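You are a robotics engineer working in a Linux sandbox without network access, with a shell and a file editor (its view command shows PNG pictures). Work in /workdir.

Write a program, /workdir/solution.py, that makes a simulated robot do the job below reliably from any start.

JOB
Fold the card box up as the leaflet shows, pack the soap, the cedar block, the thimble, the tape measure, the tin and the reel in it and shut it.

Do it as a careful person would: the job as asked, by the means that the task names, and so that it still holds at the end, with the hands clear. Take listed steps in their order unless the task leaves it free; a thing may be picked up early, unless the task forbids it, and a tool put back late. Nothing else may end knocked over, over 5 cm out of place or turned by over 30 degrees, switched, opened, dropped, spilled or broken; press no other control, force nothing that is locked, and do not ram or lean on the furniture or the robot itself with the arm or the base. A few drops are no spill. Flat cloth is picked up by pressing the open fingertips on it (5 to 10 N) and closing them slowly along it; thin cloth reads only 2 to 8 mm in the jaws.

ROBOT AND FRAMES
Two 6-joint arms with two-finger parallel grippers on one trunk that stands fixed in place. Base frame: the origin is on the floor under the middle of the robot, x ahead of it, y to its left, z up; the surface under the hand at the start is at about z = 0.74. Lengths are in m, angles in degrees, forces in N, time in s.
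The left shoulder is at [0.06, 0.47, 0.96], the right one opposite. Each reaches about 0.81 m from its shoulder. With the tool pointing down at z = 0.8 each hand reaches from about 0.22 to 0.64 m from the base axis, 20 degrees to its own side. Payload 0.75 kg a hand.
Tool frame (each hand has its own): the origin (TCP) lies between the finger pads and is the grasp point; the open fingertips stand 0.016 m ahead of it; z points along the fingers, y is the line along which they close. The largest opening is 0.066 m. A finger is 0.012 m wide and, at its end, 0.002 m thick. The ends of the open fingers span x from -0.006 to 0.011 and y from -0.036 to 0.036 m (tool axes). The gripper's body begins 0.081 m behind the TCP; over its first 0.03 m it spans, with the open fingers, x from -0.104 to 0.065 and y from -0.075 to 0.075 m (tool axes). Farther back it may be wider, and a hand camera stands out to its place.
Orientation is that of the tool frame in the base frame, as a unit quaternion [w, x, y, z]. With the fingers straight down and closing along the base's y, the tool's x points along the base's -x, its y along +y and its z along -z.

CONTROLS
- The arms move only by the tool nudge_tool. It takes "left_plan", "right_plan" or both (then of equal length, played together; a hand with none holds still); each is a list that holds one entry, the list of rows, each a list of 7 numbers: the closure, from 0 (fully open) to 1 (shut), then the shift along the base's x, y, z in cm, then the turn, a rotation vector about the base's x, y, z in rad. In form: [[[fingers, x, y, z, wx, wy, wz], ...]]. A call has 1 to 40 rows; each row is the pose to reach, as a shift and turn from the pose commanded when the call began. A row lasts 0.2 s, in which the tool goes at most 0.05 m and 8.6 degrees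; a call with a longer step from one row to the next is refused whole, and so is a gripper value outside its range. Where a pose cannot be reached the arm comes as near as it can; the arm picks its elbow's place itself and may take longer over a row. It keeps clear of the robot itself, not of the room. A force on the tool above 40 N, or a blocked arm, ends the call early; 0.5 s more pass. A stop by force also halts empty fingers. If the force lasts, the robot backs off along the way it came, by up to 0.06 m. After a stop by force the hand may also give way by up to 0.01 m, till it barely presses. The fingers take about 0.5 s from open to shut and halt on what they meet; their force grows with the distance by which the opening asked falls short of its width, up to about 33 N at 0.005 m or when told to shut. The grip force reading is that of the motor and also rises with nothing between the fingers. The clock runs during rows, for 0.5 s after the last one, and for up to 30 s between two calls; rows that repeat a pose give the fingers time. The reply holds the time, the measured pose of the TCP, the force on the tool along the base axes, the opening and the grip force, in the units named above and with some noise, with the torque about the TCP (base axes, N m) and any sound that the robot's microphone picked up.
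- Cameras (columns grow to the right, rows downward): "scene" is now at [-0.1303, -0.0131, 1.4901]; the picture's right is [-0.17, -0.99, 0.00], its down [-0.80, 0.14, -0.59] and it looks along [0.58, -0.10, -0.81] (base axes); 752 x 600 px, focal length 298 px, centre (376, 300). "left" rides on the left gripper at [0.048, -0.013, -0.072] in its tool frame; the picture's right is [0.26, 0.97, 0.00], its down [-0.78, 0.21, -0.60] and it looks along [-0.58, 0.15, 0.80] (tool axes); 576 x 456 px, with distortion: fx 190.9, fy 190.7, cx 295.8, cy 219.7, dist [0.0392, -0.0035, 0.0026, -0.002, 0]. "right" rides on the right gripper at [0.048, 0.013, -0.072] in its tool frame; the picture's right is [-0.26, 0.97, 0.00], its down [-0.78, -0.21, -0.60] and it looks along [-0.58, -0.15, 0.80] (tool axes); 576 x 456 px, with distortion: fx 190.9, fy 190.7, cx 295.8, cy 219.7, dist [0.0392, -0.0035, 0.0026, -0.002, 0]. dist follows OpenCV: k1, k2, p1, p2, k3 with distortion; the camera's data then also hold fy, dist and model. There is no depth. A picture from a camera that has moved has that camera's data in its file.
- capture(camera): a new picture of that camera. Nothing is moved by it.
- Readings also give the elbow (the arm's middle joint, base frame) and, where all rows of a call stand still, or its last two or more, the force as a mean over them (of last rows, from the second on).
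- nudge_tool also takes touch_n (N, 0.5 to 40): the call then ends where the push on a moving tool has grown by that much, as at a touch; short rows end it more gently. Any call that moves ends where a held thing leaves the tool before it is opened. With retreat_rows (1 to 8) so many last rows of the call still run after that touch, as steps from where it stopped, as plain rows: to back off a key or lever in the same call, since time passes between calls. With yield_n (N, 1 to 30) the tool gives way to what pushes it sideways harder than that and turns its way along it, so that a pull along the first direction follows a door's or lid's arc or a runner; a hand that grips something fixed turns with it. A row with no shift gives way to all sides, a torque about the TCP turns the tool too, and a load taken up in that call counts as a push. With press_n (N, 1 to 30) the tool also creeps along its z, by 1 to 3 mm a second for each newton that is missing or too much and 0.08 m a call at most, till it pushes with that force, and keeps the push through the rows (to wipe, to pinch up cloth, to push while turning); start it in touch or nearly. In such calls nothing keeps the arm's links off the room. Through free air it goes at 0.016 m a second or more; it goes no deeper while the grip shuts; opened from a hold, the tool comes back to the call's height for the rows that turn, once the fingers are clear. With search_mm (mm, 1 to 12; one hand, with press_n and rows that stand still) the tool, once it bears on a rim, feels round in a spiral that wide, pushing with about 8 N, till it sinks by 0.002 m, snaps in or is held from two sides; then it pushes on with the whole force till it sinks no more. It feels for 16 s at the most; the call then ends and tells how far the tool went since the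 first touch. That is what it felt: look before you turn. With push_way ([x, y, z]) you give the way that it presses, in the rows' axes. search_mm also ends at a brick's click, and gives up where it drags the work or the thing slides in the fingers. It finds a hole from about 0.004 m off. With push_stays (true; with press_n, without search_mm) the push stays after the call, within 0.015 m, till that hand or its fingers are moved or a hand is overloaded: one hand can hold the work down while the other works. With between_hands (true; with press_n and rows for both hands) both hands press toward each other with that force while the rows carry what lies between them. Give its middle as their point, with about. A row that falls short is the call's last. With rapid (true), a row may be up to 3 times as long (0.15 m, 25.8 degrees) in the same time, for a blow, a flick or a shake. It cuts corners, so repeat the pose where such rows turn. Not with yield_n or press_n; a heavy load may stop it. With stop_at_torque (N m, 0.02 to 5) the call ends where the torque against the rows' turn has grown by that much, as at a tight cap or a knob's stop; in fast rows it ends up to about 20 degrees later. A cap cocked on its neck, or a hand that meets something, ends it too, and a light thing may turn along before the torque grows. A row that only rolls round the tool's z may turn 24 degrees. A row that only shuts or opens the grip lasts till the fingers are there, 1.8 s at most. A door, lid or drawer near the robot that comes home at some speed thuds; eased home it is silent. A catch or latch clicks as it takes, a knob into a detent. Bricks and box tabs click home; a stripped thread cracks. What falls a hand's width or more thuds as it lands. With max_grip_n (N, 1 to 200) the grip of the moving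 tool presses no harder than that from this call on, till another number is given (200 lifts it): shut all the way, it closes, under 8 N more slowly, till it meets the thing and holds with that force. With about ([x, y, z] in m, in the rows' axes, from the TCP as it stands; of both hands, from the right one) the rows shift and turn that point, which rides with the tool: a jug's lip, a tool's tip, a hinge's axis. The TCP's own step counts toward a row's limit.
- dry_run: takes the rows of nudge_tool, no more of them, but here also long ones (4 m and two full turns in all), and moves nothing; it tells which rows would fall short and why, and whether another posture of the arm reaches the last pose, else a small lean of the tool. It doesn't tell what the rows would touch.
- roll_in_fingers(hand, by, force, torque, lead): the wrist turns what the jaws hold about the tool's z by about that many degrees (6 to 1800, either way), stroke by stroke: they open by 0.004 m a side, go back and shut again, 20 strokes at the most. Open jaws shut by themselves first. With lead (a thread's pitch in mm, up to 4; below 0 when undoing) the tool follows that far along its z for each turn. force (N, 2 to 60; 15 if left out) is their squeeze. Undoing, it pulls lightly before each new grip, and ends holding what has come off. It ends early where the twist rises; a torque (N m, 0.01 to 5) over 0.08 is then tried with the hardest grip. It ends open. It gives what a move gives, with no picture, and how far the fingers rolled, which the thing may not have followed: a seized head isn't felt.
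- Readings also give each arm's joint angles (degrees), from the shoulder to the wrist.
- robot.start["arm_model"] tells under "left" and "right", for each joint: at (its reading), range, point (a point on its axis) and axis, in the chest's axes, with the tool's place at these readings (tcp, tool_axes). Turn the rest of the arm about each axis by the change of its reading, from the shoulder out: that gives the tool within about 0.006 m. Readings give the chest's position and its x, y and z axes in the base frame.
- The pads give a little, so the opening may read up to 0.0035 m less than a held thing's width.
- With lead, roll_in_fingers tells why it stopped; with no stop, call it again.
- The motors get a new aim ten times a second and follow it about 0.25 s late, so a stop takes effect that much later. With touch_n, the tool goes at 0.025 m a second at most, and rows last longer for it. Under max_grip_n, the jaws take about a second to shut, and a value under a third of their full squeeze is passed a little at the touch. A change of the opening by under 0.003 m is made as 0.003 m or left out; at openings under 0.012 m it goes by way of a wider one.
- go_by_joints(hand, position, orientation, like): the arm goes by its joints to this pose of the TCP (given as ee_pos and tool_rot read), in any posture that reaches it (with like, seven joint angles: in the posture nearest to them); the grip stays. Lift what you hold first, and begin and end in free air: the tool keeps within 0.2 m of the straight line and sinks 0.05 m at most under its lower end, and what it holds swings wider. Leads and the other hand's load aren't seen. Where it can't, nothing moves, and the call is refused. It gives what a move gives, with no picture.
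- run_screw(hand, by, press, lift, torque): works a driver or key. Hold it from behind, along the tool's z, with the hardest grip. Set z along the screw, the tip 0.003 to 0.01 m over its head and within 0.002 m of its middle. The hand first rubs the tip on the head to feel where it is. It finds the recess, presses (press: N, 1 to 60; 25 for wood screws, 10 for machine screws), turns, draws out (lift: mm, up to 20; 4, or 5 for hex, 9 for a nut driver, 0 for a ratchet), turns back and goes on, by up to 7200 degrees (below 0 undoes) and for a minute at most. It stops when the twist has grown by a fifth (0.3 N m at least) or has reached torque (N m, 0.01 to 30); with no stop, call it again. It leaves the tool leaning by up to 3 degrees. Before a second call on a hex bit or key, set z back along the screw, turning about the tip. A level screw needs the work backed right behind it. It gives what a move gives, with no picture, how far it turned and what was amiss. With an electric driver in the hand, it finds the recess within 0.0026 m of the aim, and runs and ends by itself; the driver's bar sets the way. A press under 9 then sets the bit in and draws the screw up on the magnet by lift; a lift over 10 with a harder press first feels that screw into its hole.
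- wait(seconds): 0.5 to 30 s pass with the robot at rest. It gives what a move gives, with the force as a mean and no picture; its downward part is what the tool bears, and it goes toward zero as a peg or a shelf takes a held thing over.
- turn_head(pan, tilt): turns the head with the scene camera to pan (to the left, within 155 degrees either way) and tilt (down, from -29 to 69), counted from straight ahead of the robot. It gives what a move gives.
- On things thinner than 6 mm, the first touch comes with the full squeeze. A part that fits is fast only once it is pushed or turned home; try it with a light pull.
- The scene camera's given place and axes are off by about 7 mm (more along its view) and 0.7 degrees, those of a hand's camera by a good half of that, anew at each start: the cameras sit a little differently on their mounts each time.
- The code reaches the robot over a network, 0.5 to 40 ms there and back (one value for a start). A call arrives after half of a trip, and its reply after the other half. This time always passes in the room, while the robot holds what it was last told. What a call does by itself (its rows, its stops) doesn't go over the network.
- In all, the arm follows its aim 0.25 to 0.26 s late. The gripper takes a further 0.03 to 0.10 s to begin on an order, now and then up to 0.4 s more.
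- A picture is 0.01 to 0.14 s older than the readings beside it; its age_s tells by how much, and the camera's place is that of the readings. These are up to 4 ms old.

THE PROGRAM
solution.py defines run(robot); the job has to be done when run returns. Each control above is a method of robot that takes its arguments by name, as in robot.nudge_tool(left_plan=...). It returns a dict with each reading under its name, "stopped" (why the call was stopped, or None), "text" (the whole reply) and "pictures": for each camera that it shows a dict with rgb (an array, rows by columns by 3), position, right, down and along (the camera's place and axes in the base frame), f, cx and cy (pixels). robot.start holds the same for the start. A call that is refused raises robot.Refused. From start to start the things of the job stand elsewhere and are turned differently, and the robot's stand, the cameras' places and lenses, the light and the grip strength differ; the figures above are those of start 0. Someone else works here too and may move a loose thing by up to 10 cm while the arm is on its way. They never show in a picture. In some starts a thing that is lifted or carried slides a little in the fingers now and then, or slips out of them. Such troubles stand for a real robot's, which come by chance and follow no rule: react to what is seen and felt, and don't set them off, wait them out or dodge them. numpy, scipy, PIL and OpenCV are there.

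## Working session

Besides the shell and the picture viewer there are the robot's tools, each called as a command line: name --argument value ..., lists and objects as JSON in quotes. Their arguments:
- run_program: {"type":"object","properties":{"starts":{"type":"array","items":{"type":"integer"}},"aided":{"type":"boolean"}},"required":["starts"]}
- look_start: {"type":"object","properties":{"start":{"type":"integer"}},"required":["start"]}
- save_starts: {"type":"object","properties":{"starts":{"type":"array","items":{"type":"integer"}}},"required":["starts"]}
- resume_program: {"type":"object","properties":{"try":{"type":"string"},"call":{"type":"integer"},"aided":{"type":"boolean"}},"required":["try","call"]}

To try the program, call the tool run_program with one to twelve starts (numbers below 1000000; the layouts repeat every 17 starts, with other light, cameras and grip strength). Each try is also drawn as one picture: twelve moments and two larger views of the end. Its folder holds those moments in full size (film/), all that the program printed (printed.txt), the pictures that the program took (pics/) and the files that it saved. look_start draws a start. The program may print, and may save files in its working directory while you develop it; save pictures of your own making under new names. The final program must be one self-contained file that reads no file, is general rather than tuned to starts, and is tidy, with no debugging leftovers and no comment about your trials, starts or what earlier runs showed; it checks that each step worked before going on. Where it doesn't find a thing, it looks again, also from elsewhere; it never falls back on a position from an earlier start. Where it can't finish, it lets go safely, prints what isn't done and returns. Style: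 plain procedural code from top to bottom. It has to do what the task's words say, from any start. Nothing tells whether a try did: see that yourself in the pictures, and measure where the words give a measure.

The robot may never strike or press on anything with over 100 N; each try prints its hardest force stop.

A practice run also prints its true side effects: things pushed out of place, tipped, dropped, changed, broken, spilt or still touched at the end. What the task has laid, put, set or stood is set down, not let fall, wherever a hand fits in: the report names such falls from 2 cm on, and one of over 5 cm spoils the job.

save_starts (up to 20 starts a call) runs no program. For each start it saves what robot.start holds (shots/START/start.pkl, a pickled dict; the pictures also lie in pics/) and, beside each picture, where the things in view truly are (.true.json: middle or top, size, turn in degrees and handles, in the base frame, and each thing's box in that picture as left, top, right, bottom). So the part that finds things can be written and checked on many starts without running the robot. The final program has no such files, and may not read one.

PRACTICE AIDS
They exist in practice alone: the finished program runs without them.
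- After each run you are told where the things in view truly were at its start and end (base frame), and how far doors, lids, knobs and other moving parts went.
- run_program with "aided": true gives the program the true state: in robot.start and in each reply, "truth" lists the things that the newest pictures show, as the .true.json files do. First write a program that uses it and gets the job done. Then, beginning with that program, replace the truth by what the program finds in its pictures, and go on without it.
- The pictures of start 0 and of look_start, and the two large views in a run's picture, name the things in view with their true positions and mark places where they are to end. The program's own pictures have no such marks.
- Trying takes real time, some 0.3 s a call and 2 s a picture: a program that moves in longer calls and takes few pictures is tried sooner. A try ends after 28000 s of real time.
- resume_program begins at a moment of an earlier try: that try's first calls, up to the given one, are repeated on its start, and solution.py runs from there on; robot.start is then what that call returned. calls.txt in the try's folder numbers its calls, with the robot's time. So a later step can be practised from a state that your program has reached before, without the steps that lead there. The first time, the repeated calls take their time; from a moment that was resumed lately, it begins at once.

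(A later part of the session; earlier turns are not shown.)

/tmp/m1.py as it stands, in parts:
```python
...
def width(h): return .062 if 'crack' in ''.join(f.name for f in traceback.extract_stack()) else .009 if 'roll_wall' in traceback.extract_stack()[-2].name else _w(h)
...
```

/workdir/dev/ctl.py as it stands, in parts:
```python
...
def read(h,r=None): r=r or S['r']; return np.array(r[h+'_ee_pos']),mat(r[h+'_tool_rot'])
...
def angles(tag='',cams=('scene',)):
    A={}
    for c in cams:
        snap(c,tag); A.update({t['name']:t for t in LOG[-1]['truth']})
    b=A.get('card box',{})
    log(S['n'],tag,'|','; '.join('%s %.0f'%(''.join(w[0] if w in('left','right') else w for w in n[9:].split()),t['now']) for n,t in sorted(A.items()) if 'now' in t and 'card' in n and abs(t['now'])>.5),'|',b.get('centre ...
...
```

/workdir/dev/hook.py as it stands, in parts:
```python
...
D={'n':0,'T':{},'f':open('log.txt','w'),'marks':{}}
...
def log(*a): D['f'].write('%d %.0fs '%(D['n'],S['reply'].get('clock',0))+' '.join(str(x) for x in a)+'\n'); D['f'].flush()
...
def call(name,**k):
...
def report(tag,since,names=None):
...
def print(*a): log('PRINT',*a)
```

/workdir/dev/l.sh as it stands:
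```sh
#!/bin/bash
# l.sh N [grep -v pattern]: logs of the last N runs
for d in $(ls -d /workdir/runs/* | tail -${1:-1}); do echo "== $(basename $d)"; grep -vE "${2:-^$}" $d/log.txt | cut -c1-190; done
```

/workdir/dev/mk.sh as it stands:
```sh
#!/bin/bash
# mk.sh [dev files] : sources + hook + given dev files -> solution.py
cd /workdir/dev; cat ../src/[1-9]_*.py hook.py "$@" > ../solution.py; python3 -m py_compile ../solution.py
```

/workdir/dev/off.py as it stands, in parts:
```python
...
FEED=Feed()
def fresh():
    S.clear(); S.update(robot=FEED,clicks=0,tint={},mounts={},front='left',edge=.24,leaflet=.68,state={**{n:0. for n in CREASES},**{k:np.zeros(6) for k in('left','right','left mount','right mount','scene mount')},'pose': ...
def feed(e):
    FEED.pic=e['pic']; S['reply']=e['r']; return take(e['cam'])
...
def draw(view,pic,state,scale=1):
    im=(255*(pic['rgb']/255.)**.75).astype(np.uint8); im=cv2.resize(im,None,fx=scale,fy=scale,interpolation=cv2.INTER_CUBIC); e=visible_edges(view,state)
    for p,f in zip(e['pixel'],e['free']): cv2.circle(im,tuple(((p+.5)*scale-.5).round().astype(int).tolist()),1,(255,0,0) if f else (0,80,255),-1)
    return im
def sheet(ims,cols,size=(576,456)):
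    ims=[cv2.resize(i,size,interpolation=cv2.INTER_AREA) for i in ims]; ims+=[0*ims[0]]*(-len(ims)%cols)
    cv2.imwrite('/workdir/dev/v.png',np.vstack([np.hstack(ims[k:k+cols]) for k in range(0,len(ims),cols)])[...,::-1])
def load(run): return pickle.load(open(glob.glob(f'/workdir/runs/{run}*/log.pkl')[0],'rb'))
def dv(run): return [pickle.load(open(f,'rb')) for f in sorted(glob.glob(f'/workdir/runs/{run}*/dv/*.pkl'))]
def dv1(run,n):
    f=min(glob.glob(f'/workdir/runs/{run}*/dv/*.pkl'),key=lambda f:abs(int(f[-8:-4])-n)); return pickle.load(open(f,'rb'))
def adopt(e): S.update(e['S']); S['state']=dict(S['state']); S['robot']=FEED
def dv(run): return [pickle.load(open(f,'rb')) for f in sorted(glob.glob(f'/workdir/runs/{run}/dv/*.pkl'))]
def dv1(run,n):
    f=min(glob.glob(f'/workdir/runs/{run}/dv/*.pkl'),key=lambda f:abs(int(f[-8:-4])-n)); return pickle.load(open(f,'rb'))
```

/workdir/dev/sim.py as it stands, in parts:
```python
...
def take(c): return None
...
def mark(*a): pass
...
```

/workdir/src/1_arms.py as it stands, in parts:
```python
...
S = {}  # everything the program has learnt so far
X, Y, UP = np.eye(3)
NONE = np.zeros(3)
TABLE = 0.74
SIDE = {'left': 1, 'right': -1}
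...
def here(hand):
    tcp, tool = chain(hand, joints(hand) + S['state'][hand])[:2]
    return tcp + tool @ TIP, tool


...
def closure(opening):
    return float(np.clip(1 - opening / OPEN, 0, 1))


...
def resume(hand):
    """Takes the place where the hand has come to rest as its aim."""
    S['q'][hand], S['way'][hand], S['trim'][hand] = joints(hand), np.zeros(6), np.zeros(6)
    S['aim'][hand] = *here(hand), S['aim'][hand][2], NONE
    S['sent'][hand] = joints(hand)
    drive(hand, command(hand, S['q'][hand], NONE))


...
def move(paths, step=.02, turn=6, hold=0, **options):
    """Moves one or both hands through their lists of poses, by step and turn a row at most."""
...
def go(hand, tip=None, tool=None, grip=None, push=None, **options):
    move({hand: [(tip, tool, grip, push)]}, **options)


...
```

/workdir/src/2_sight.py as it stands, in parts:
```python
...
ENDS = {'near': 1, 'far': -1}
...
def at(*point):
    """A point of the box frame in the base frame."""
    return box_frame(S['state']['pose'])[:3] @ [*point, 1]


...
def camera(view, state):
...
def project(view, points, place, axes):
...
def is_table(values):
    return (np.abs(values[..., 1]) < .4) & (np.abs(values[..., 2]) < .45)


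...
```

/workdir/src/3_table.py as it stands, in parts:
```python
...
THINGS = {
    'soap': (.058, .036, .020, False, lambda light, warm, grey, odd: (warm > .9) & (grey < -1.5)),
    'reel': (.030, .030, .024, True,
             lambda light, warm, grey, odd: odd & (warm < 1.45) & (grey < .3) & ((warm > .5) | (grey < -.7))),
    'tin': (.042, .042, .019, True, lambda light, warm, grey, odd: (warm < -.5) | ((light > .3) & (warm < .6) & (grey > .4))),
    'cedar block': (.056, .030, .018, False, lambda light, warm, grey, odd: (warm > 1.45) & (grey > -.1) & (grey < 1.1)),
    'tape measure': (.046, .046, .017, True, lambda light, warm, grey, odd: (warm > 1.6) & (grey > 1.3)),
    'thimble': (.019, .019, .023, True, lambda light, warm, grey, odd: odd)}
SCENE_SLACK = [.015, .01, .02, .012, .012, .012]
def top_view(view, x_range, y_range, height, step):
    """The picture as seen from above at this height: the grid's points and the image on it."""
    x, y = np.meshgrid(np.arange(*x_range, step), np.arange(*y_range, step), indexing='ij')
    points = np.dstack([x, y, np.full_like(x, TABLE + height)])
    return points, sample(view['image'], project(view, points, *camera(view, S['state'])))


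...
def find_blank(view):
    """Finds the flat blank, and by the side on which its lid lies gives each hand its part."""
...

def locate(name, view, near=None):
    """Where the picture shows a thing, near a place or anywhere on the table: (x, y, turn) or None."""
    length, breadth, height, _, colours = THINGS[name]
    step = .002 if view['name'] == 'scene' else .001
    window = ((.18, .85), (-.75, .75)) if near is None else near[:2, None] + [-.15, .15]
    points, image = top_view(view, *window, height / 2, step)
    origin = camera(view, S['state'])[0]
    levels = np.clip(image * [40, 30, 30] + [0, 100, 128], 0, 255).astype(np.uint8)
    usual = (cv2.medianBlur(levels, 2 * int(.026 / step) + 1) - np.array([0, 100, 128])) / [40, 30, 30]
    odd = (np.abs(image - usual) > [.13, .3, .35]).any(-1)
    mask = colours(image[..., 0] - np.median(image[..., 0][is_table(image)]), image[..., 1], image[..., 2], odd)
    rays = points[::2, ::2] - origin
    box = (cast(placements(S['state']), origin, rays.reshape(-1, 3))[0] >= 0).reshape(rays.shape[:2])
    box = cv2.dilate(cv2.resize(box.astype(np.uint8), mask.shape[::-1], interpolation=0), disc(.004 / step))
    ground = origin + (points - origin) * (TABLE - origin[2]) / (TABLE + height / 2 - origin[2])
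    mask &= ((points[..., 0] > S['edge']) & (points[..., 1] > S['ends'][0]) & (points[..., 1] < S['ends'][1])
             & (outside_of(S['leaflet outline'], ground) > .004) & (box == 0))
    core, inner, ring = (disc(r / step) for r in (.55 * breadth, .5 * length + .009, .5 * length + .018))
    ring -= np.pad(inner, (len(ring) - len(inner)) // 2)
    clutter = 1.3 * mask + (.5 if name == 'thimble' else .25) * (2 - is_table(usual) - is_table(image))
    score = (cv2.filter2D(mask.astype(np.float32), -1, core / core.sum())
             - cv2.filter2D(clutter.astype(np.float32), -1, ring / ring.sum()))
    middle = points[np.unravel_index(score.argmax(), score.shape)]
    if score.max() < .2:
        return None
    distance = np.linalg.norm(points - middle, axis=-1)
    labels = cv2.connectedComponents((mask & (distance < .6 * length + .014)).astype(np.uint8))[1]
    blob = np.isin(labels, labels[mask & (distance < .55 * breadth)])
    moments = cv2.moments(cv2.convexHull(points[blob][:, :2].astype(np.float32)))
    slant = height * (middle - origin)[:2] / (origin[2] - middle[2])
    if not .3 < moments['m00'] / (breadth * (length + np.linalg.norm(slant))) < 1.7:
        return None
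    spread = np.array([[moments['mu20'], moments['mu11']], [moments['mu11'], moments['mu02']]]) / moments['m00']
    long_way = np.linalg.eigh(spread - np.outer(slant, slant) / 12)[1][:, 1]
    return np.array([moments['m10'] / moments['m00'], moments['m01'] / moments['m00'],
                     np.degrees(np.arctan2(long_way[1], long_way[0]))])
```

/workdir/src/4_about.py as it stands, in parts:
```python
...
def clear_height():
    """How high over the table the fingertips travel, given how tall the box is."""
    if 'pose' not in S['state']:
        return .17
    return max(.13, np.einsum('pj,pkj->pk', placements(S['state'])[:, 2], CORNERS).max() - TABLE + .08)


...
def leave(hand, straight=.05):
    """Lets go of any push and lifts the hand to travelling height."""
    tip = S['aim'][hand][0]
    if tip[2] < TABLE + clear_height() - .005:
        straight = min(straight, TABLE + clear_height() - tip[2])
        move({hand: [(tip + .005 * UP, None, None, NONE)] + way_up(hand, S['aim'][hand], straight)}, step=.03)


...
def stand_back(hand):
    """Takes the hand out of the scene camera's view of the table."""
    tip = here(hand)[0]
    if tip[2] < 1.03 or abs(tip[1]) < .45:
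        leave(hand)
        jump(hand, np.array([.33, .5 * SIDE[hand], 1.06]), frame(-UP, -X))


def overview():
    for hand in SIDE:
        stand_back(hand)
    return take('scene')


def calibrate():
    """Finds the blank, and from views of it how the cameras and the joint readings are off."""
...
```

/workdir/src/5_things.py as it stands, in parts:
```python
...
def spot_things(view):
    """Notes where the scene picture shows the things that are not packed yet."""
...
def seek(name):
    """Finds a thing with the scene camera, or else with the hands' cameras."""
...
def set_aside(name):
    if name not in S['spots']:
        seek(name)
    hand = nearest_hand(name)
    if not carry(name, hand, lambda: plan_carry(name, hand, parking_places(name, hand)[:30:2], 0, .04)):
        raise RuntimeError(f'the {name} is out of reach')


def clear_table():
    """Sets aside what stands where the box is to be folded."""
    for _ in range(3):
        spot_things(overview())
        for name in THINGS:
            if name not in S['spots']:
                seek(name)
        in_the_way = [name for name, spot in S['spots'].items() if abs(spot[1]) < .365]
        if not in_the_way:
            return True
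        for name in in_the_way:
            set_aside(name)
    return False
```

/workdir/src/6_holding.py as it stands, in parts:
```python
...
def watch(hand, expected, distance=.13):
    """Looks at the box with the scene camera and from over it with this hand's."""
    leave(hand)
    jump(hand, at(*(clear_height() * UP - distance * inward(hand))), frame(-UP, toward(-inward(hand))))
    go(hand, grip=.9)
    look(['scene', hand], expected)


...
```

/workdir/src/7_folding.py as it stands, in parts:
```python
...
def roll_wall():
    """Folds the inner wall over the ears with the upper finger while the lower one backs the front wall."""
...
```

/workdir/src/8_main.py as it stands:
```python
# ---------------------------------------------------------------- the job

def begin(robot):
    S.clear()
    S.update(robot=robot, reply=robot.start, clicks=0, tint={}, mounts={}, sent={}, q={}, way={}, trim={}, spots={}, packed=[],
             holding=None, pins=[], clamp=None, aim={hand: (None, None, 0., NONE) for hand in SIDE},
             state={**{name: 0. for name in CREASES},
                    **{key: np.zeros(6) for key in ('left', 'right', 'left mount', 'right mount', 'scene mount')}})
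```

```bash
cd /workdir; dev/l.sh 2 | cut -c1-170
```

```text
== 070_start1
28 31s calibrated 0.414 -0.010 15.3 err -4 1 -0.7 | 
29 31s locate cedar block scene [  0.413  -0.492 133.372] err [-8.2  3.5] -2  
29 31s locate tape measure scene [ 0.529 -0.478 64.078] err [-12.2   2.9]   
29 31s locate thimble scene [  0.29   -0.306 138.27 ] err [-8.5  6.8]   
32 36s locate soap left [  0.489   0.215 138.615] err [-1.  -1.1] -1  
36 41s locate soap left [  0.488   0.215 138.981] err [-2.4 -0.5] -1  
47 61s locate reel left [   0.334    0.229 -156.778] err [-0.7  1. ]   
58 80s locate tin left [  0.647   0.113 165.869] err [ 0.5 -1.6]   
62 86s locate tin left [   0.646    0.114 -172.436] err [ 0.3 -0.8]   
74 107s locate thimble right None  [0.299, -0.313, 0.751] 
74 107s ~^^
  File "solution.py", line 993, in clear_table
    set_aside(name)
    ~~~~~~~~~^^^^^^
  File "solution.py", line 978, in set_aside
    if not carry(name, hand, lambda: plan_carry(name, hand, parking_places(name, hand)[:30:2], 0, .04)):
           ~~~~~^^^^^^^^^^^^^^^^^^^^^^^^^^^^^^^^^^^^^^^^^^^^^^^^^^^^^^^^^^^^^^^^^^^^^^^^^^^^^^^^^^^^^^^
  File "solution.py", line 943, in carry
    raise RuntimeError(f'the {name} is not where it was seen')
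RuntimeError: the thimble is not where it was seen
== 070_start13
28 31s calibrated 0.455 0.070 -14.1 err 8 -5 -0.1 | 
29 31s locate soap scene [ 0.515  0.408 96.768] err [ 9.9 -5.2] -4  
29 31s locate reel scene [   0.656    0.089 -178.336] err [13.4 -3.6]   
29 31s locate tin scene [ 0.299  0.387 45.084] err [10.1 -5.9]   
29 31s locate cedar block scene [ 0.368 -0.332 49.558] err [11.1 -3.9] 1  
32 38s locate reel left [  0.657   0.086 153.374] err [14.2 -6.8]   
36 45s locate reel left [  0.657   0.086 147.998] err [13.9 -6.8]   
47 65s locate cedar block right [ 0.366 -0.33  48.485] err [ 9.2 -2.3] -1  
61 86s locate tape measure right [  0.706  -0.31  157.576] err [ 8.4 -4.7]   
68 97s    ! stopped in row 5 (right hand): the held thing left the tool; the commanded pose is now the measured one
69 98s    ~~~~^^^^^^^^^^^^^^^^^^^^^^^^^^^^^^^^^^^^^^^^^^^^^^^^^^^^^^^^^^^^^^^
  File "solution.py", line 224, in move
    play({hand: path + path[-1:] * hold for hand, path in rows.items()}, **options)
    ~~~~^^^^^^^^^^^^^^^^^^^^^^^^^^^^^^^^^^^^^^^^^^^^^^^^^^^^^^^^^^^^^^^^^^^^^^^^^^^
  File "solution.py", line 197, in play
    raise RuntimeError(stop or 'a hand fell short of its way')
RuntimeError: stopped in row 5 (right hand): the held thing left the tool; the commanded pose is now the measured one
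```

```bash
cd /workdir; cat > /tmp/v1.py <<'EOF'
exec(open('/workdir/dev/off.py').read()); ims=[]
for run,n,name in(('070_start1',74,'thimble'),('070_start13',61,'tape measure')):
    e=dv1(run,n); adopt(e); v=feed(e); im=draw(v,e['pic'],S['state']); p=np.array([*S['spots'][name][:2],.751])
    cv2.circle(im,tuple(project(v,p,*camera(v,S['state'])).astype(int).tolist()),20,(255,255,0),1); ims.append(im); print(S['aim'][e['cam']][:2],np.degrees(v['joints']))
sheet(ims,2)
EOF
python3 /tmp/v1.py; sed -n 60,70p runs/070_start13/calls.txt; ls runs/070_start13/film
```

```text
(array([ 0.29 , -0.306,  0.836]), array([[-1.,  0.,  0.],
       [ 0.,  1., -0.],
       [ 0.,  0., -1.]])) [ 35.621   1.72  131.983  -3.327  45.322  35.418]
(array([ 0.668, -0.308,  0.827]), array([[ 0.866, -0.   ,  0.5  ],
       [-0.   , -1.   , -0.   ],
       [ 0.5  ,  0.   , -0.866]])) [  17.358   42.959   71.171  -12.212   40.141 -153.435]
60 86.4 s nudge_tool
61 86.4 s capture
62 88.2 s nudge_tool
63 89.2 s nudge_tool
64 89.9 s nudge_tool
65 90.8 s nudge_tool
66 91.9 s nudge_tool
67 95.0 s nudge_tool
68 97.2 s nudge_tool
69 97.9 s go_by_joints
00_0s.png
01_6s.png
02_12s.png
03_24s.png
04_32s.png
05_38s.png
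06_52s.png
07_58s.png
08_70s.png
09_82s.png
10_88s.png
11_98s.png
```

View /workdir/dev/v.png

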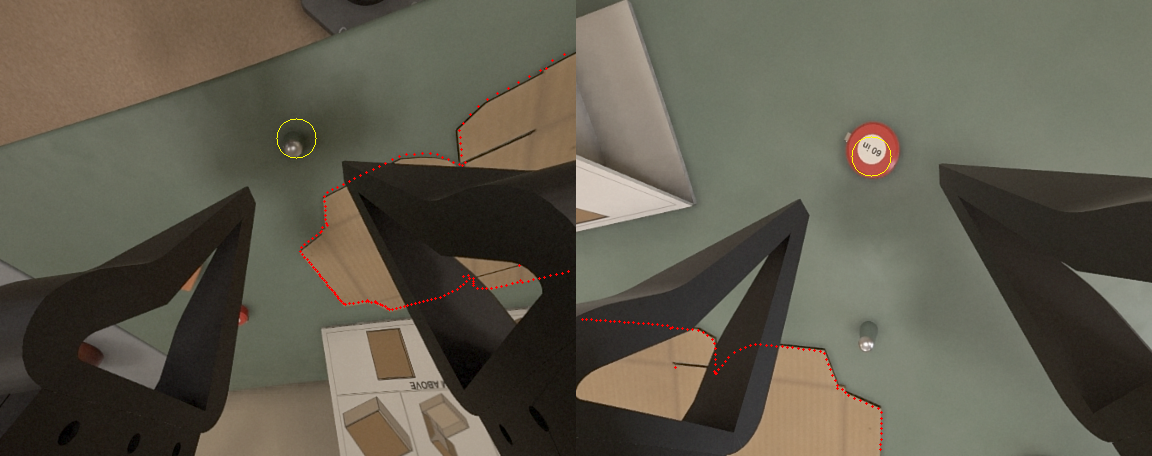

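```bash
cd /workdir; cat > /tmp/v2.py <<'EOF'
exec(open('/workdir/dev/off.py').read()); ims=[]; CASES=[]
for run in [f.split('/')[-1] for f in sorted(glob.glob('/workdir/runs/0[67]*')) if glob.glob(f+'/dv')]:
    L=dv(run); k=0
    if len(L)<13: continue
    for i,e in enumerate(L):
        t=[t for t in e['truth'] if t['name']=='thimble']
        if not t: continue
        adopt(L[11] if i<11 else e); S.setdefault('mounts',{}); v=feed(e); eye=camera(v,S['state']); p=np.array(t[0]['centre']); d=np.linalg.norm(p-eye[0])
        if (d<.26 or i in(0,11)):
            u=project(v,p,*eye); r=v['focal'][0]*.04/d; c=cv2.getRectSubPix(e['pic']['rgb'],(int(2*r),int(2*r)),tuple(u.tolist())); c=cv2.resize(c,(110,110),interpolation=cv2.INTER_CUBIC)
            ims.append((255*(c/255.)**.75).astype(np.uint8)); CASES.append((run,i))
pickle.dump(CASES,open('/tmp/thim.pkl','wb')); print(CASES); sheet(ims,9,(110,110))
EOF
python3 /tmp/v2.py
```

```text
[('069_start0', 11), ('069_start1', 0), ('069_start1', 9), ('069_start1', 11), ('069_start1', 17), ('069_start6', 0), ('069_start6', 7), ('069_start6', 8), ('069_start6', 9), ('069_start6', 11), ('069_start9', 0), ('069_start9', 9), ('069_start9', 11), ('069_start9', 15), ('070_start1', 0), ('070_start1', 9), ('070_start1', 11), ('070_start1', 17), ('070_start13', 0), ('070_start13', 7), ('070_start13', 8), ('070_start13', 9), ('070_start13', 11), ('070_start13', 15)]
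```

View /workdir/dev/v.png

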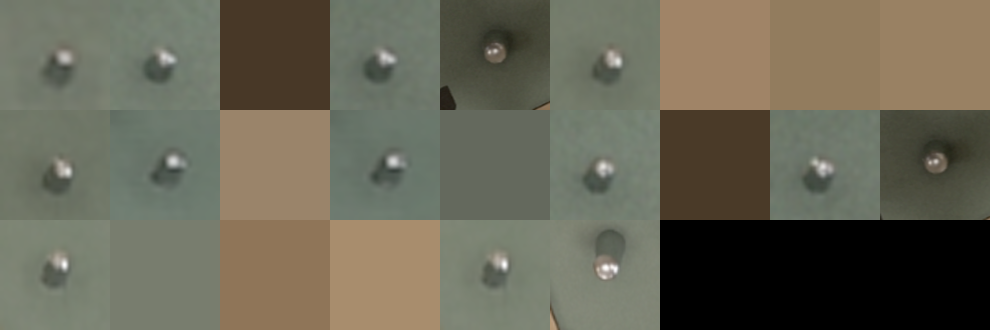

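```bash
cd /workdir; python3 - <<'EOF'
p='/workdir/src/3_table.py'; s=open(p).read()
s=s.replace("lambda light, warm, grey, odd: odd)}","lambda light, warm, grey, odd: odd & ((warm > .25) | (light > .12)))}")
s=s.replace("""    step = .002 if view['name'] == 'scene' else .001
""","""    level = height / 2
    if name == 'thimble':  # it mirrors the table, so only its dome stands out
        length, breadth, height, level = .014, .014, .005, .020
    step = .002 if view['name'] == 'scene' else .001
""")
s=s.replace("top_view(view, *window, height / 2, step)","top_view(view, *window, level, step)")
s=s.replace("(TABLE + height / 2 - origin[2])","(TABLE + level - origin[2])")
open(p,'w').write(s)
p='/workdir/src/5_things.py'; s=open(p).read()
s=s.replace("""        in_the_way = [name for name, spot in S['spots'].items() if abs(spot[1]) < .365]
""","""        in_the_way = [name for name, (x, y, _) in S['spots'].items() if abs(y) < .365 and x < max(.67, S['edge'] + .38)]
""")
open(p,'w').write(s)
EOF
cat > /tmp/v3.py <<'EOF'
exec(open('/workdir/dev/off.py').read()); np.set_printoptions(precision=0); name='thimble'
for run in [f.split('/')[-1] for f in sorted(glob.glob('/workdir/runs/0[67]*')) if glob.glob(f+'/dv')]:
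    L=dv(run)
    if len(L)<13: continue
    print(run,end=': ')
    for i,e in enumerate(L):
        t=[t for t in e['truth'] if t['name']==name]
        if not t or i<11: continue
        adopt(e); S.setdefault('mounts',{}); v=feed(e); p=np.array(t[0]['centre']); d=np.linalg.norm(p-camera(v,S['state'])[0])
        if e['cam']=='scene' or d<.2:
            r=locate(name,v,None if e['cam']=='scene' else p); b=locate('cedar block',v) if e['cam']=='scene' else None; print(e['cam'][0],None if r is None else 1000*(r[:2]-p[:2]),end=' ')
    print()
for st in range(17):
    p=pickle.load(open(f'/workdir/shots/{st}/start.pkl','rb')); fresh(); del S['state']['pose']; FEED.pic=p['pictures']['scene']; S['reply']=p
    v=take('scene'); find_blank(v); J=json.load(open(glob.glob(f'/workdir/shots/{st}/pics/*scene*true.json')[0])); J=J if isinstance(J,list) else [x for x in J.values() if isinstance(x,list)][0]
    t=[t for t in J if t['name']==name]; r=locate(name,v); print(st,'hidden' if not t else '',None if r is None else 1000*(r[:2]-(t[0]['centre'][:2] if t else 0)),end='; ')
EOF
python3 /tmp/v3.py
```

```text
069_start0: s None 
069_start1: s [-6.  3.] r None s [-7.  3.] 
069_start6: s [-10.  -2.] 
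069_start9: s [-4. -4.] s [-3. -3.] 
070_start1: s [-6.  6.] r None 
070_start13: s [ 5. -3.] 
0  [ 2. 13.]; 1  [2. 4.]; 2  [-6. 10.]; 3  [-67. 129.]; 4  [-4.  7.]; 5  [6. 3.]; 6  [ -6. -14.]; 7  [10.  2.]; 8  [-14.  -5.]; 9  [ 1. -5.]; 10  [6. 2.]; 11  [-7. -4.]; 12  [ 28. 379.]; 13  [1. 1.]; 14  [-5. -3.]; 15  [-9.  2.]; 16  [-12. -12.]; 
```

```bash
cd /workdir; cat > /tmp/v4.py <<'EOF'
exec(open('/workdir/dev/off.py').read()); name='thimble'; ims=[]
src=open('/workdir/src/3_table.py').read(); src=src[src.index('def locate'):].replace("    if score.max() < .2:","    G.update(locals())\n    if score.max() < .2:").replace("    if not .3 < moments","    G.update(locals())\n    if not .3 < moments"); G={}; exec(src)
def show(v,near,p):
    G.clear(); r=locate(name,v,near); d=np.linalg.norm(G['points'][...,:2]-p[:2],axis=-1); i,j=np.unravel_index(d.argmin(),d.shape)
    print(r,'best %.2f'%G['score'].max(),G['middle'],'at truth %.2f'%G['score'][d<.02].max(),G.get('moments',{}).get('m00'))
    k=int(.04/G['step']); c=lambda a:cv2.resize(np.pad(a,((k,k),(k,k),(0,0)))[i:i+2*k,j:j+2*k],(160,160),interpolation=0)
    ims.append(c(np.clip((G['image']-[3.5,-.6,-1])*[130,130,100],0,255).astype(np.uint8))); ims.append(c(np.dstack([G['mask'],G['odd'],is_table(G['image'])]).astype(np.uint8)*255))
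for run,i in(('069_start0',11),('070_start1',17)):
    e=dv(run)[i]; adopt(e); S.setdefault('mounts',{}); v=feed(e); p=np.array([t for t in e['truth'] if t['name']==name][0]['centre']); show(v,None if e['cam']=='scene' else p,p)
for st in (3,12):
    p=pickle.load(open(f'/workdir/shots/{st}/start.pkl','rb')); fresh(); del S['state']['pose']; FEED.pic=p['pictures']['scene']; S['reply']=p
    v=take('scene'); find_blank(v); J=json.load(open(glob.glob(f'/workdir/shots/{st}/pics/*scene*true.json')[0])); J=J if isinstance(J,list) else [x for x in J.values() if isinstance(x,list)][0]
    t=[t for t in J if t['name']==name]; print(t[0]['centre']); show(v,None,np.array(t[0]['centre']))
sheet(ims,8,(140,140))
EOF
python3 /tmp/v4.py
```

```text
None best 0.76 [ 0.71  -0.426  0.76 ] at truth 0.76 7.60003676418819e-05
None best 0.86 [ 0.294 -0.304  0.76 ] at truth 0.86 0.00040849983775625986
[0.665, -0.249, 0.751]
[   0.598   -0.12  -175.385] best 0.80 [ 0.604 -0.12   0.76 ] at truth 0.39 0.00040999982148437475
[0.623, -0.189, 0.751]
[   0.651    0.19  -145.561] best 0.89 [0.65 0.19 0.76] at truth 0.45 0.00037600067460541453
```

View /workdir/dev/v.png

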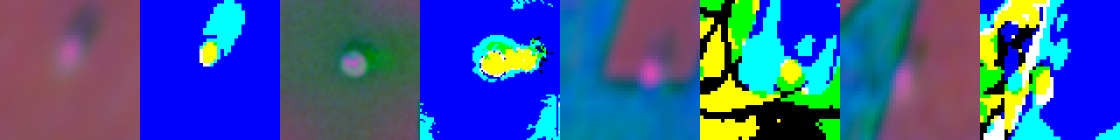

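```bash
cd /workdir; python3 - <<'EOF'
p='/workdir/src/3_table.py'; s=open(p).read()
s=s.replace("lambda light, warm, grey, odd: odd & ((warm > .25) | (light > .12)))}","lambda light, warm, grey, odd: (odd[..., 0] > .7) & (grey > -.3))}")
s=s.replace("lambda light, warm, grey, odd: odd & (warm < 1.45) & (grey < .3) & ((warm > .5) | (grey < -.7))),",
 "lambda light, warm, grey, odd: (np.abs(odd) > 1).any(-1) & (warm < 1.45) & (grey < .3) & ((warm > .5) | (grey < -.7))),")
s=s.replace("    odd = (np.abs(image - usual) > [.13, .3, .35]).any(-1)\n","    odd = (image - usual) / [.13, .3, .35]\n")
s=s.replace("""    core, inner, ring =""","""    for other, spot in S['spots'].items():
        if name == 'thimble' != other:
            mask &= np.linalg.norm(points[..., :2] - spot[:2], axis=-1) > .5 * THINGS[other][1] + .008
    core, inner, ring =""")
open(p,'w').write(s)
p='/workdir/dev/off.py'; s=open(p).read(); s=s.replace("tint={},mounts={},","tint={},mounts={},spots={},"); open(p,'w').write(s)
EOF
sed -i "s/t=\[t for t in J if t\['name'\]==name\]; r=locate(name,v);/t=[t for t in J if t['name']==name]; S['packed']=[]; spot_things(v); r=S['spots'].get(name);/" /tmp/v3.py; python3 /tmp/v3.py
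```

```text
069_start0: s None 
069_start1: s [-5.  3.] r [-5.  2.] s None 
069_start6: s [-9. -2.] 
069_start9: s [-4. -3.] s [-4. -3.] 
070_start1: s [-6.  6.] r [-3.  2.] 
070_start13: s [ 5. -3.] 
0  [ 3. 13.]; 1  [2. 3.]; 2  [-6.  9.]; 3  None; 4  [-2.  4.]; 5  [6. 3.]; 6  [ -7. -13.]; 7  [10.  1.]; 8  [-14.  -5.]; 9  [ 1. -4.]; 10  [6. 2.]; 11  [-7. -5.]; 12  None; 13  [2. 1.]; 14  [-5. -3.]; 15  [-9.  2.]; 16  [-10. -12.]; 
```

```bash
cd /workdir; python3 - <<'EOF'
p='/workdir/src/3_table.py'; s=open(p).read()
s=s.replace("if not .3 < moments['m00']","if not (.12 if name == 'thimble' else .3) < moments['m00']")
s=s.replace("if name == 'thimble' != other:","if name == 'thimble' and other != name:")
open(p,'w').write(s)
p='/workdir/src/8_main.py'; s=open(p).read()
s=s.rstrip('\n')+'''


def withdraw(hand):
    """Sets down what the hand holds, opens it and draws it back the way its fingers point."""
    tip, tool = here(hand)
    if tip[2] > TABLE + clear_height() - .02 and S['holding'] != hand:
        return
    try:
        if S['holding'] == hand and width(hand) > .008:
            go(hand, tip * [1, 1, 0] + (TABLE + .006) * UP, tool, step=.005, touch_n=6)
    except RuntimeError:
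        pass
    for retreat in (.05 * tool[:, 2], -.04 * UP, NONE):
        try:
            tip = here(hand)[0]
            go(hand, tip, tool, closure(width(hand) + .016), NONE, hold=2)
            go(hand, tip - retreat, step=.01)
            return leave(hand)
        except RuntimeError:
            resume(hand)


def recover(creases):
    """Takes both hands off the work and looks at it afresh."""
    holders = S['pins'] + list(S['clamp'] or [])
    for hand in sorted(SIDE, key=lambda hand: hand in holders):
        withdraw(hand)
    S.update(holding=None, pins=[], clamp=None)
    if 'pose' in S['state']:
        stand_back(S['lid'])
        watch(S['front'], {name: S['state'][name] for name in creases}, .17)


def achieve(step, *arguments, angles={}):
    """Repeats a step till it tells of success or the creases have at least these angles."""
    for left in range(5, -1, -1):
        if angles and all(S['state'][name] >= angle for name, angle in angles.items()):
            return
        try:
            if left and step(*arguments):
                return
        except RuntimeError as trouble:
            print(f'{step.__name__}: {trouble}')
            recover(angles)
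    raise RuntimeError(' '.join([step.__name__, *arguments]) + ' did not succeed')
'''
open(p,'w').write(s)
p='/workdir/src/5_things.py'; s=open(p).read()
old=s[s.index("def clear_table"):]
s=s.replace(old,'''def clear_table():
    """Sets aside what stands where the box is to be folded; tells whether there was nothing left to move."""
    spot_things(overview())
    for name in THINGS:
        if name not in S['spots']:
            seek(name)
    in_the_way = [name for name, (x, y, _) in S['spots'].items() if abs(y) < .365 and x < max(.67, S['edge'] + .38)]
    for name in in_the_way:
        set_aside(name)
    return not in_the_way


''')
open(p,'w').write(s)
EOF
python3 /tmp/v3.py; cat > dev/x.py <<'EOF'
def run(robot):
    begin(robot); t=time.time()
    try:
        calibrate(); report('calibrated',0); achieve(clear_table); mark('clear')
        for e in ENDS: achieve(fold_side,e,angles={e+' side':65}); mark(e)
        for n in('near back ear','far back ear','near front ear','far front ear'): achieve(fold_ear,n,angles={n:70})
        mark('ears'); achieve(fold_front,angles={'front':35}); mark('front'); roll_wall(); call('capture',camera='scene'); report('rolled',D['n']-1,[]); mark('rolled')
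    except Exception: log(traceback.format_exc()[-300:])
    log(time.time()-t)
EOF
dev/mk.sh x.py
```

```text
069_start0: s [-11.  -2.] 
069_start1: s [-5.  3.] r [-5.  2.] s [-7.  3.] 
069_start6: s [-9. -2.] 
069_start9: s [-4. -3.] s [-4. -3.] 
070_start1: s [-6.  6.] r [-3.  2.] 
070_start13: s [ 5. -3.] 
0  [ 3. 13.]; 1  [2. 3.]; 2  [-6.  9.]; 3  None; 4  [-2.  4.]; 5  [6. 3.]; 6  [ -7. -13.]; 7  [10.  1.]; 8  [-14.  -5.]; 9  [ 1. -4.]; 10  [6. 2.]; 11  [-7. -5.]; 12  None; 13  [2. 1.]; 14  [-5. -3.]; 15  [-9.  2.]; 16  [-10. -12.]; 
```

run_program --starts '[1,13]' --aided true

```text
start 1: the program ran to its end; ended at 680 s after 442 calls; force stops 0; side effects: none; picture: runs/071_start1/film.png
truly, at the start (base frame, m): card box middle [0.418, -0.011, 0.741], turned -164.0 degrees; soap middle [0.49, 0.216, 0.75], turned 140.0 degrees; card box inside top [0.418, -0.013, 0.743], turned -164.0 degrees; cedar block middle [0.421, -0.495, 0.749], turned 135.0 degrees; thimble middle [0.299, -0.313, 0.751], turned -119.0 degrees; tape measure middle [0.541, -0.481, 0.748], turned 35.0 degrees; tin middle [0.646, 0.115, 0.749], turned 18.0 degrees; reel middle [0.335, 0.228, 0.752], turned 76.0 degrees; card box wall top middle [0.381, 0.117, 0.741], turned to -0.0 degrees (shut 90.0, open 0.0); card box front wall middle [0.389, 0.091, 0.741], turned to -0.0 degrees (shut 90.0, open 0.0); card box inner wall middle [0.374, 0.143, 0.741], turned to 0.0 degrees (shut 90.0, open 0.0); card box right front ear middle [0.272, 0.059, 0.741], turned to -0.0 degrees (shut 90.0, open 0.0); card box right side middle [0.302, -0.044, 0.741], turned to 0.0 degrees (shut 90.0, open 0.0); card box right lid wing middle [0.368, -0.243, 0.741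], turned to 0.0 degrees (shut 90.0, open 0.0); card box left front ear middle [0.504, 0.125, 0.741], turned to -0.0 degrees (shut 90.0, open 0.0); card box right back ear middle [0.33, -0.145, 0.741], turned to 0.0 degrees (shut 90.0, open 0.0)
truly, at the end (base frame, m): card box middle [0.411, 0.018, 0.742], turned 178.0 degrees; soap middle [0.483, 0.402, 0.75], turned 1.0 degrees; card box inside top [0.411, 0.016, 0.743], turned 178.0 degrees; cedar block middle [0.421, -0.495, 0.749], turned 135.0 degrees; thimble middle [0.294, -0.404, 0.751], turned -119.0 degrees; tape measure middle [0.541, -0.481, 0.748], turned 35.0 degrees; tin middle [0.619, 0.399, 0.749], turned 52.0 degrees; reel middle [0.336, 0.4, 0.752], turned 76.0 degrees; card box inner wall middle [0.416, 0.178, 0.742], turned to -0.0 degrees (shut 90.0, open 0.0); card box wall top middle [0.415, 0.151, 0.742], turned to -0.0 degrees (shut 90.0, open 0.0); card box left front ear middle [0.49, 0.096, 0.773], turned to 86.0 degrees (shut 90.0, open 0.0); card box front wall middle [0.414, 0.124, 0.742], turned to 0.0 degrees (shut 90.0, open 0.0); card box right front ear middle [0.333, 0.102, 0.776], turned to 83.7 degrees (shut 90.0, open 0.0); card box left side middle [0.515, 0.015, 0.764], turned to 71.6 degrees (shut 90.0, open 0.0); card box right side middle [0.304, 0.022, 0.763], turned to 64.5 degrees (shut 90.0, open 0.0); card box left back ear middle [0.487, -0.064, 0.773], turned to 86.4 degrees (shut 90.0, open 0.0)
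truly, parts that move: card box wall top turns from 90 (shut) to 0 (open) degrees: -0 at the start, -0 to -0 on the way, -0 at the end; card box front wall turns from 90 (shut) to 0 (open) degrees: -0 at the start, -0 to -0 on the way, 0 at the end; card box inner wall turns from 90 (shut) to 0 (open) degrees: 0 at the start, 0 to 0 on the way, -0 at the end; card box right front ear turns from 90 (shut) to 0 (open) degrees: -0 at the start, -0 to 141.1 on the way, 83.7 at the end; card box right side turns from 90 (shut) to 0 (open) degrees: 0 at the start, 0 to 112 on the way, 64.5 at the end; card box right lid wing turns from 90 (shut) to 0 (open) degrees: 0 at the start, 0 to 0 on the way, 0 at the end; card box left front ear turns from 90 (shut) to 0 (open) degrees: -0 at the start, -0 to 144.8 on the way, 86 at the end; card box right back ear turns from 90 (shut) to 0 (open) degrees: 0 at the start, -1.4 to 142.4 on the way, 84.5 at the end

start 13: the program ran to its end; ended at 455 s after 302 calls; force stops 0; side effects: none; picture: runs/071_start13/film.png
truly, at the start (base frame, m): card box middle [0.447, 0.075, 0.741], turned 166.0 degrees; soap middle [0.505, 0.413, 0.75], turned 101.0 degrees; card box inside top [0.446, 0.073, 0.743], turned 166.0 degrees; cedar block middle [0.357, -0.328, 0.749], turned -131.0 degrees; thimble middle [0.526, -0.262, 0.751], turned -92.0 degrees; tape measure middle [0.698, -0.305, 0.748], turned 48.0 degrees; tin middle [0.289, 0.393, 0.749], turned 140.0 degrees; reel middle [0.643, 0.093, 0.752], turned 53.0 degrees; card box lid middle [0.397, -0.125, 0.741], turned to 0.0 degrees (shut 90.0, open 0.0); card box lid flap middle [0.374, -0.219, 0.741], turned to 0.0 degrees (shut 90.0,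 open 0.0); card box right lid wing middle [0.289, -0.102, 0.741], turned to 0.0 degrees (shut 90.0, open 0.0); card box right front ear middle [0.356, 0.208, 0.741], turned to -0.0 degrees (shut 90.0, open 0.0); card box left lid wing middle [0.503, -0.155, 0.741], turned to 0.0 degrees (shut 90.0, open 0.0); card box back wall middle [0.421, -0.028, 0.741], turned to -0.0 degrees (shut 90.0, open 0.0); card box wall top middle [0.479, 0.204, 0.741], turned to -0.0 degrees (shut 90.0, open 0.0); card box front wall middle [0.472, 0.177, 0.741], turned to -0.0 degrees (shut 90.0, open 0.0)
truly, at the end (base frame, m): card box middle [0.34, 0.061, 0.742], turned 178.0 degrees; soap middle [0.505, 0.413, 0.75], turned 101.0 degrees; card box inside top [0.34, 0.059, 0.743], turned 178.0 degrees; cedar block middle [0.357, -0.398, 0.749], turned 180.0 degrees; thimble middle [0.521, -0.399, 0.751], turned -93.0 degrees; tape measure middle [0.698, -0.305, 0.748], turned 48.0 degrees; tin middle [0.289, 0.393, 0.749], turned 140.0 degrees; reel middle [0.395, 0.402, 0.752], turned 65.0 degrees; card box inner wall middle [0.347, 0.22, 0.742], turned to -0.0 degrees (shut 90.0, open 0.0); card box wall top middle [0.346, 0.194, 0.742], turned to -0.1 degrees (shut 90.0, open 0.0); card box front wall middle [0.345, 0.166, 0.742], turned to 0.1 degrees (shut 90.0, open 0.0); card box right front ear middle [0.243, 0.172, 0.765], turned to 0.0 degrees (shut 90.0, open 0.0); card box left front ear middle [0.465, 0.163, 0.742], turned to 0.3 degrees (shut 90.0, open 0.0); card box right side middle [0.239, 0.065, 0.765], turned to 78.2 degrees (shut 90.0, open 0.0); card box left side middle [0.461, 0.055, 0.742], turned to 0.0 degrees (shut 90.0, open 0.0); card box back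 wall middle [0.336, -0.045, 0.742], turned to -0.0 degrees (shut 90.0, open 0.0)
truly, parts that move: card box lid turns from 90 (shut) to 0 (open) degrees: 0 at the start, -0.1 to 0 on the way, 0 at the end; card box lid flap turns from 90 (shut) to 0 (open) degrees: 0 at the start, 0 to 0 on the way, 0 at the end; card box right lid wing turns from 90 (shut) to 0 (open) degrees: 0 at the start, 0 to 0 on the way, 0 at the end; card box right front ear turns from 90 (shut) to 0 (open) degrees: -0 at the start, -0 to -0 on the way, 0 at the end; card box left lid wing turns from 90 (shut) to 0 (open) degrees: 0 at the start, 0 to 0 on the way, 0 at the end; card box back wall turns from 90 (shut) to 0 (open) degrees: -0 at the start, -0 to -0 on the way, -0 at the end; card box wall top turns from 90 (shut) to 0 (open) degrees: -0 at the start, -0.1 to -0 on the way, -0.1 at the end; card box front wall turns from 90 (shut) to 0 (open) degrees: -0 at the start, -0 to 0.2 on the way, 0.1 at the end
```

```bash
cd /workdir; dev/l.sh 2 "locate|chose pin|look [lr] " | cut -c1-150
```

```text
== 071_start1
28 31s calibrated 0.414 -0.010 15.4 err -4 1 -0.6 | 
90 125s MARK clear
105 146s look slr 0.92 0.446 0.048 9.2 err -3 2 -0.8 | 
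109 148s look slr 0.90 0.449 0.054 7.0 err -4 2 -1.0 | 
113 150s look slr 0.88 0.452 0.056 5.3 err -3 0 -0.7 | 
117 152s look slr 0.88 0.453 0.057 4.2 err -3 -1 -0.8 | 
121 158s    chose crack 0
130 180s    crack 6.5 l tip [113.4 -63.1   6.5] err [ 0.5 -1.1  0.1] F [ 3. -5. 20.] w 0.0609
132 195s    crack 9.5 l tip [112.9 -62.9   8. ] err [ 0.3 -0.9 -0. ] F [ 5. -4. 19.] w 0.0605
134 202s    crack 12 l tip [104.5 -64.5   3.5] err [-7.9 -2.5 -5.9] F [-2.  1.  8.] w 0.0
136 206s    chose sweep 0
149 240s look sl 0.90 0.458 0.051 1.3 err -5 1 -0.7 | nS 63(61)
158 248s look slr 0.89 0.450 0.060 2.1 err -5 1 -0.9 | 
162 253s    chose sweep 0
177 289s look sl 0.81 0.469 0.037 -13.5 err -4 1 -0.5 | nS 66(66)
177 289s MARK near
188 301s look slr 0.88 0.364 0.059 -6.4 err -6 -1 -0.4 | 
192 304s look slr 0.86 0.353 0.057 -4.4 err -3 -2 0.6 | 
196 306s look slr 0.88 0.351 0.057 -4.5 err -4 -2 -0.5 | 
200 308s look slr 0.84 0.351 0.056 -3.9 err -4 -2 0.1 | 
204 314s    chose crack 0
215 336s    crack 6.5 l tip [-113.   -62.9    6.6] err [ 0.2 -0.9  0.2] F [-4.  3. 12.] w 0.0598
217 352s    crack 9.5 l tip [-112.4  -63.     8.1] err [ 0.6 -1.   0.1] F [-5.  1. 12.] w 0.0595
219 359s    crack 12 l tip [-112.1  -63.1    9.5] err [ 0.7 -1.1  0.2] F [-4.  2. 14.] w 0.0592
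221 363s    chose sweep 25
235 399s look sl 0.90 0.348 0.060 -2.3 err -3 2 -0.3 | fS 80?
235 399s MARK far
244 408s look slr 0.96 0.402 0.022 -7.2 err -4 -1 -0.2 | 
248 411s look slr 0.86 0.412 0.019 -5.2 err -1 -1 0.8 | 
252 413s look slr 0.85 0.412 0.019 -5.4 err -1 -1 0.6 | 
256 416s look slr 0.88 0.411 0.019 -5.7 err -2 -1 0.3 | 
260 421s    chose fold_ear 20
272 450s look sr 0.96 0.408 0.023 -5.5 err -4 2 -0.5 | nS 65(62) nBE 94(85)
283 460s look slr 0.94 0.413 0.019 -5.0 err -5 -1 -0.0 | nBE 94(85)
287 462s look slr 0.93 0.414 0.020 -3.7 err -5 -2 0.3 | nBE 94(85)
291 465s look slr 0.92 0.415 0.021 -3.2 err -5 -2 -0.2 | nBE 94(85)
295 467s look slr 0.92 0.415 0.021 -2.8 err -5 -3 0.2 | nBE 94(85)
299 473s    chose fold_ear 30
312 502s look sr 0.90 0.415 0.027 -2.7 err -4 3 0.3 | nBE 94(85) fS 73(71) fBE 88?
322 515s    chose fold_ear 30
334 543s look sl 0.98 0.415 0.023 -3.2 err -4 -1 -0.2 | nS 65(65) nFE 85(84) nBE 94(85)
344 553s look slr 0.91 0.414 0.025 -2.5 err -4 1 -0.5 | nBE 94(85)
348 558s    chose fold_ear 30
361 588s look sl 0.97 0.414 0.021 -2.5 err -4 -1 -0.5 | nBE 94(85) fS 73(72) fFE 85(86)
361 588s MARK ears
363 592s PRINT fold_front: the right hand finds no way to reach its work
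368 595s look sl 0.99 0.413 0.020 -2.4 err -4 -1 -0.4 | front 2(0)
379 611s PRINT fold_front: the right hand finds no way to reach its work
384 614s look sl 0.98 0.408 0.018 -2.8 err -4 -1 -0.8 | front 2(0)
402 632s look slr 0.86 0.414 0.019 -2.3 err -4 -0 -0.3 | nBE 94(84)
407 640s PRINT fold_front: the right hand finds no way to reach its work
412 645s look sl 0.99 0.417 0.017 -1.8 err -4 -1 -0.8 | front 2(0)
422 659s PRINT fold_front: the right hand finds no way to reach its work
427 662s look sl 0.98 0.413 0.016 -1.8 err -4 -1 0.2 | front 2(0)
437 677s PRINT fold_front: the right hand finds no way to reach its work
442 680s look sl 0.99 0.407 0.018 -2.1 err -4 -0 -0.1 | front 2(0)
442 680s l('capture',camera='scene'); report('rolled',D['n']-1,[]); mark('rolled')
                  ~~~~~~~^^^^^^^^^^^^^^^^^^^^^^^^^^^^^^^^
  File "solution.py", line 1344, in achieve
    raise RuntimeError(' '.join([step.__name__, *arguments]) + ' did not succeed')
RuntimeError: fold_front did not succeed

442 680s 1148.599273443222
== 071_start13
28 31s calibrated 0.455 0.070 -14.1 err 8 -5 -0.1 | 
88 122s MARK clear
105 142s look slr 0.85 0.452 0.064 -8.6 err 10 -4 2.4 | 
109 144s look slr 0.94 0.450 0.062 -9.4 err 8 -3 0.6 | 
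113 147s look slr 0.95 0.451 0.061 -9.6 err 9 -4 0.4 | 
117 149s look slr 0.96 0.451 0.061 -9.4 err 8 -4 -0.4 | 
121 154s    chose crack 0
131 177s    crack 6.5 l tip [112.6 -60.8   6.7] err [-0.1  1.2  0.1] F [ 6. -2. 19.] w 0.0624
133 193s    crack 9.5 l tip [112.  -60.5   8.3] err [-0.4  1.5  0.1] F [ 4. -3. 19.] w 0.0616
135 200s    crack 12 l tip [105.2 -65.2   3. ] err [-7.  -3.2 -6.6] F [-4.  2.  7.] w 0.0
137 204s    chose sweep 0
150 238s look sl 0.91 0.454 0.059 -12.2 err 8 -2 -0.2 | nS 79(79)
150 238s MARK near
153 241s PRINT fold_side: the box is not as expected
164 258s look sl 0.93 0.451 0.056 -12.4 err 9 -4 -0.4 | fS 1(0)
173 271s PRINT fold_side: the box is not as expected
184 285s look sl 0.93 0.450 0.055 -12.2 err 9 -4 -0.2 | fS 1(0)
204 304s look slr 0.88 0.376 0.058 -6.6 err 5 -4 0.4 | 
208 306s look slr 0.88 0.359 0.058 -5.1 err 8 -5 -0.1 | 
212 308s look slr 0.90 0.355 0.061 -4.1 err 8 -2 -0.1 | 
216 311s look slr 0.87 0.354 0.060 -3.7 err 8 -2 0.3 | 
220 316s    chose crack 0
230 339s    crack 6.5 l tip [-111.8  -64.3    6.3] err [ 0.  -2.3 -0.2] F [-3.  1. 12.] w 0.0616
232 354s    crack 9.5 l tip [-98.1 -58.6   2.7] err [13.5  3.4 -5.4] F [ 4. -1.  9.] w 0.0
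234 358s    chose sweep 30
248 393s look sl 0.86 0.353 0.058 -2.5 err 9 -4 -0.5 | fS 76?
248 393s MARK far
251 397s PRINT fold_ear: the box is not as expected
262 412s look sl 0.92 0.349 0.057 -2.5 err 9 -4 -0.5 | nBE -3? fS 76(0)
265 415s PRINT fold_ear: the box is not as expected
272 423s look sl 0.93 0.349 0.057 -2.5 err 9 -4 -0.5 | nBE -4? fS 76(0)
275 426s PRINT fold_ear: the box is not as expected
282 433s look sl 0.91 0.349 0.057 -2.5 err 9 -4 -0.5 | nBE -3? fS 76(0)
285 437s PRINT fold_ear: the box is not as expected
292 444s look sl 0.93 0.349 0.057 -2.5 err 9 -4 -0.5 | nBE -3? fS 76(0)
295 447s PRINT fold_ear: the box is not as expected
302 455s look sl 0.91 0.350 0.057 -2.5 err 10 -4 -0.5 | nBE -4? fS 76(0)
302 455s n:70})
                                                                               ~~~~~~~^^^^^^^^^^^^^^^^^^^^^^^^^^
  File "solution.py", line 1344, in achieve
    raise RuntimeError(' '.join([step.__name__, *arguments]) + ' did not succeed')
RuntimeError: fold_ear near back ear did not succeed

302 455s 693.3449084758759
```

```bash
cd /workdir; grep -E "look [lr] " runs/071_start13/log.txt | cut -c1-90 | head -24; cat > dev/dvv.py <<'EOF'
# dvv.py COLS SCALE run:n ... : logged pictures with the state's outline
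exec(open('/workdir/dev/off.py').read()); ims=[]
for a in sys.argv[3:]:
    run,n=a.split(':'); run=glob.glob(f'/workdir/runs/{run}*')[0].split('/')[-1] if '_' not in run else run
    for k in n.split(','):
        e=dv1(run,int(k)); adopt(e); v=feed(e); im=draw(v,e['pic'],S['state'],1 if e['cam']!='scene' else 2)
        if e['cam']=='scene':
            u=(2*project(v,at(0,.05,.04),*camera(v,S['state']))).astype(int); im=im[max(0,u[1]-171):u[1]+171,max(0,u[0]-216):u[0]+216].copy()
        cv2.putText(im,'%d %s'%(e['n'],e['cam']),(5,20),0,.6,(255,255,0),2); ims.append(im)
s=float(sys.argv[2]); sheet(ims,int(sys.argv[1]),(int(576*s),int(456*s)))
EOF
python3 dev/dvv.py 3 .7 071_start13:153,173,251
```

```text
91 128s look l 0.99 0.455 0.069 -14.2 err 8 -6 -0.2 | 
98 137s look r 0.98 0.457 0.071 -14.1 err 10 -3 -0.1 | 
124 158s look l 0.62 0.451 0.060 -9.8 err 10 -3 0.2 | 
140 207s look l 0.69 0.451 0.061 -10.1 err 10 -2 -0.1 | 
153 241s look l -1.00 0.456 0.056 -12.4 err 10 -5 -0.4 | 
167 263s look l 0.99 0.450 0.055 -12.5 err 8 -5 -0.5 | 
173 271s look r -1.00 0.453 0.058 -12.3 err 10 -1 -0.3 | 
187 288s look l 0.83 0.451 0.052 -12.2 err 10 -7 -0.2 | 
194 295s look r 0.50 0.452 0.056 -12.2 err 10 -2 -0.2 | 
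223 320s look l 0.78 0.355 0.058 -3.9 err 10 -3 0.1 | 
237 361s look l 0.82 0.355 0.058 -4.1 err 9 -3 -0.1 | 
251 397s look l -1.00 0.354 0.061 -2.9 err 10 -1 -0.9 | 
265 415s look l -1.00 0.351 0.055 -2.4 err 11 -6 -0.4 | fS 76(0)
275 426s look l -1.00 0.351 0.057 -2.3 err 11 -4 -0.3 | fS 76(0)
285 437s look l -1.00 0.352 0.057 -2.2 err 12 -4 -0.2 | fS 76(0)
295 447s look l -1.00 0.351 0.056 -2.4 err 11 -5 -0.4 | fS 76(0)
```

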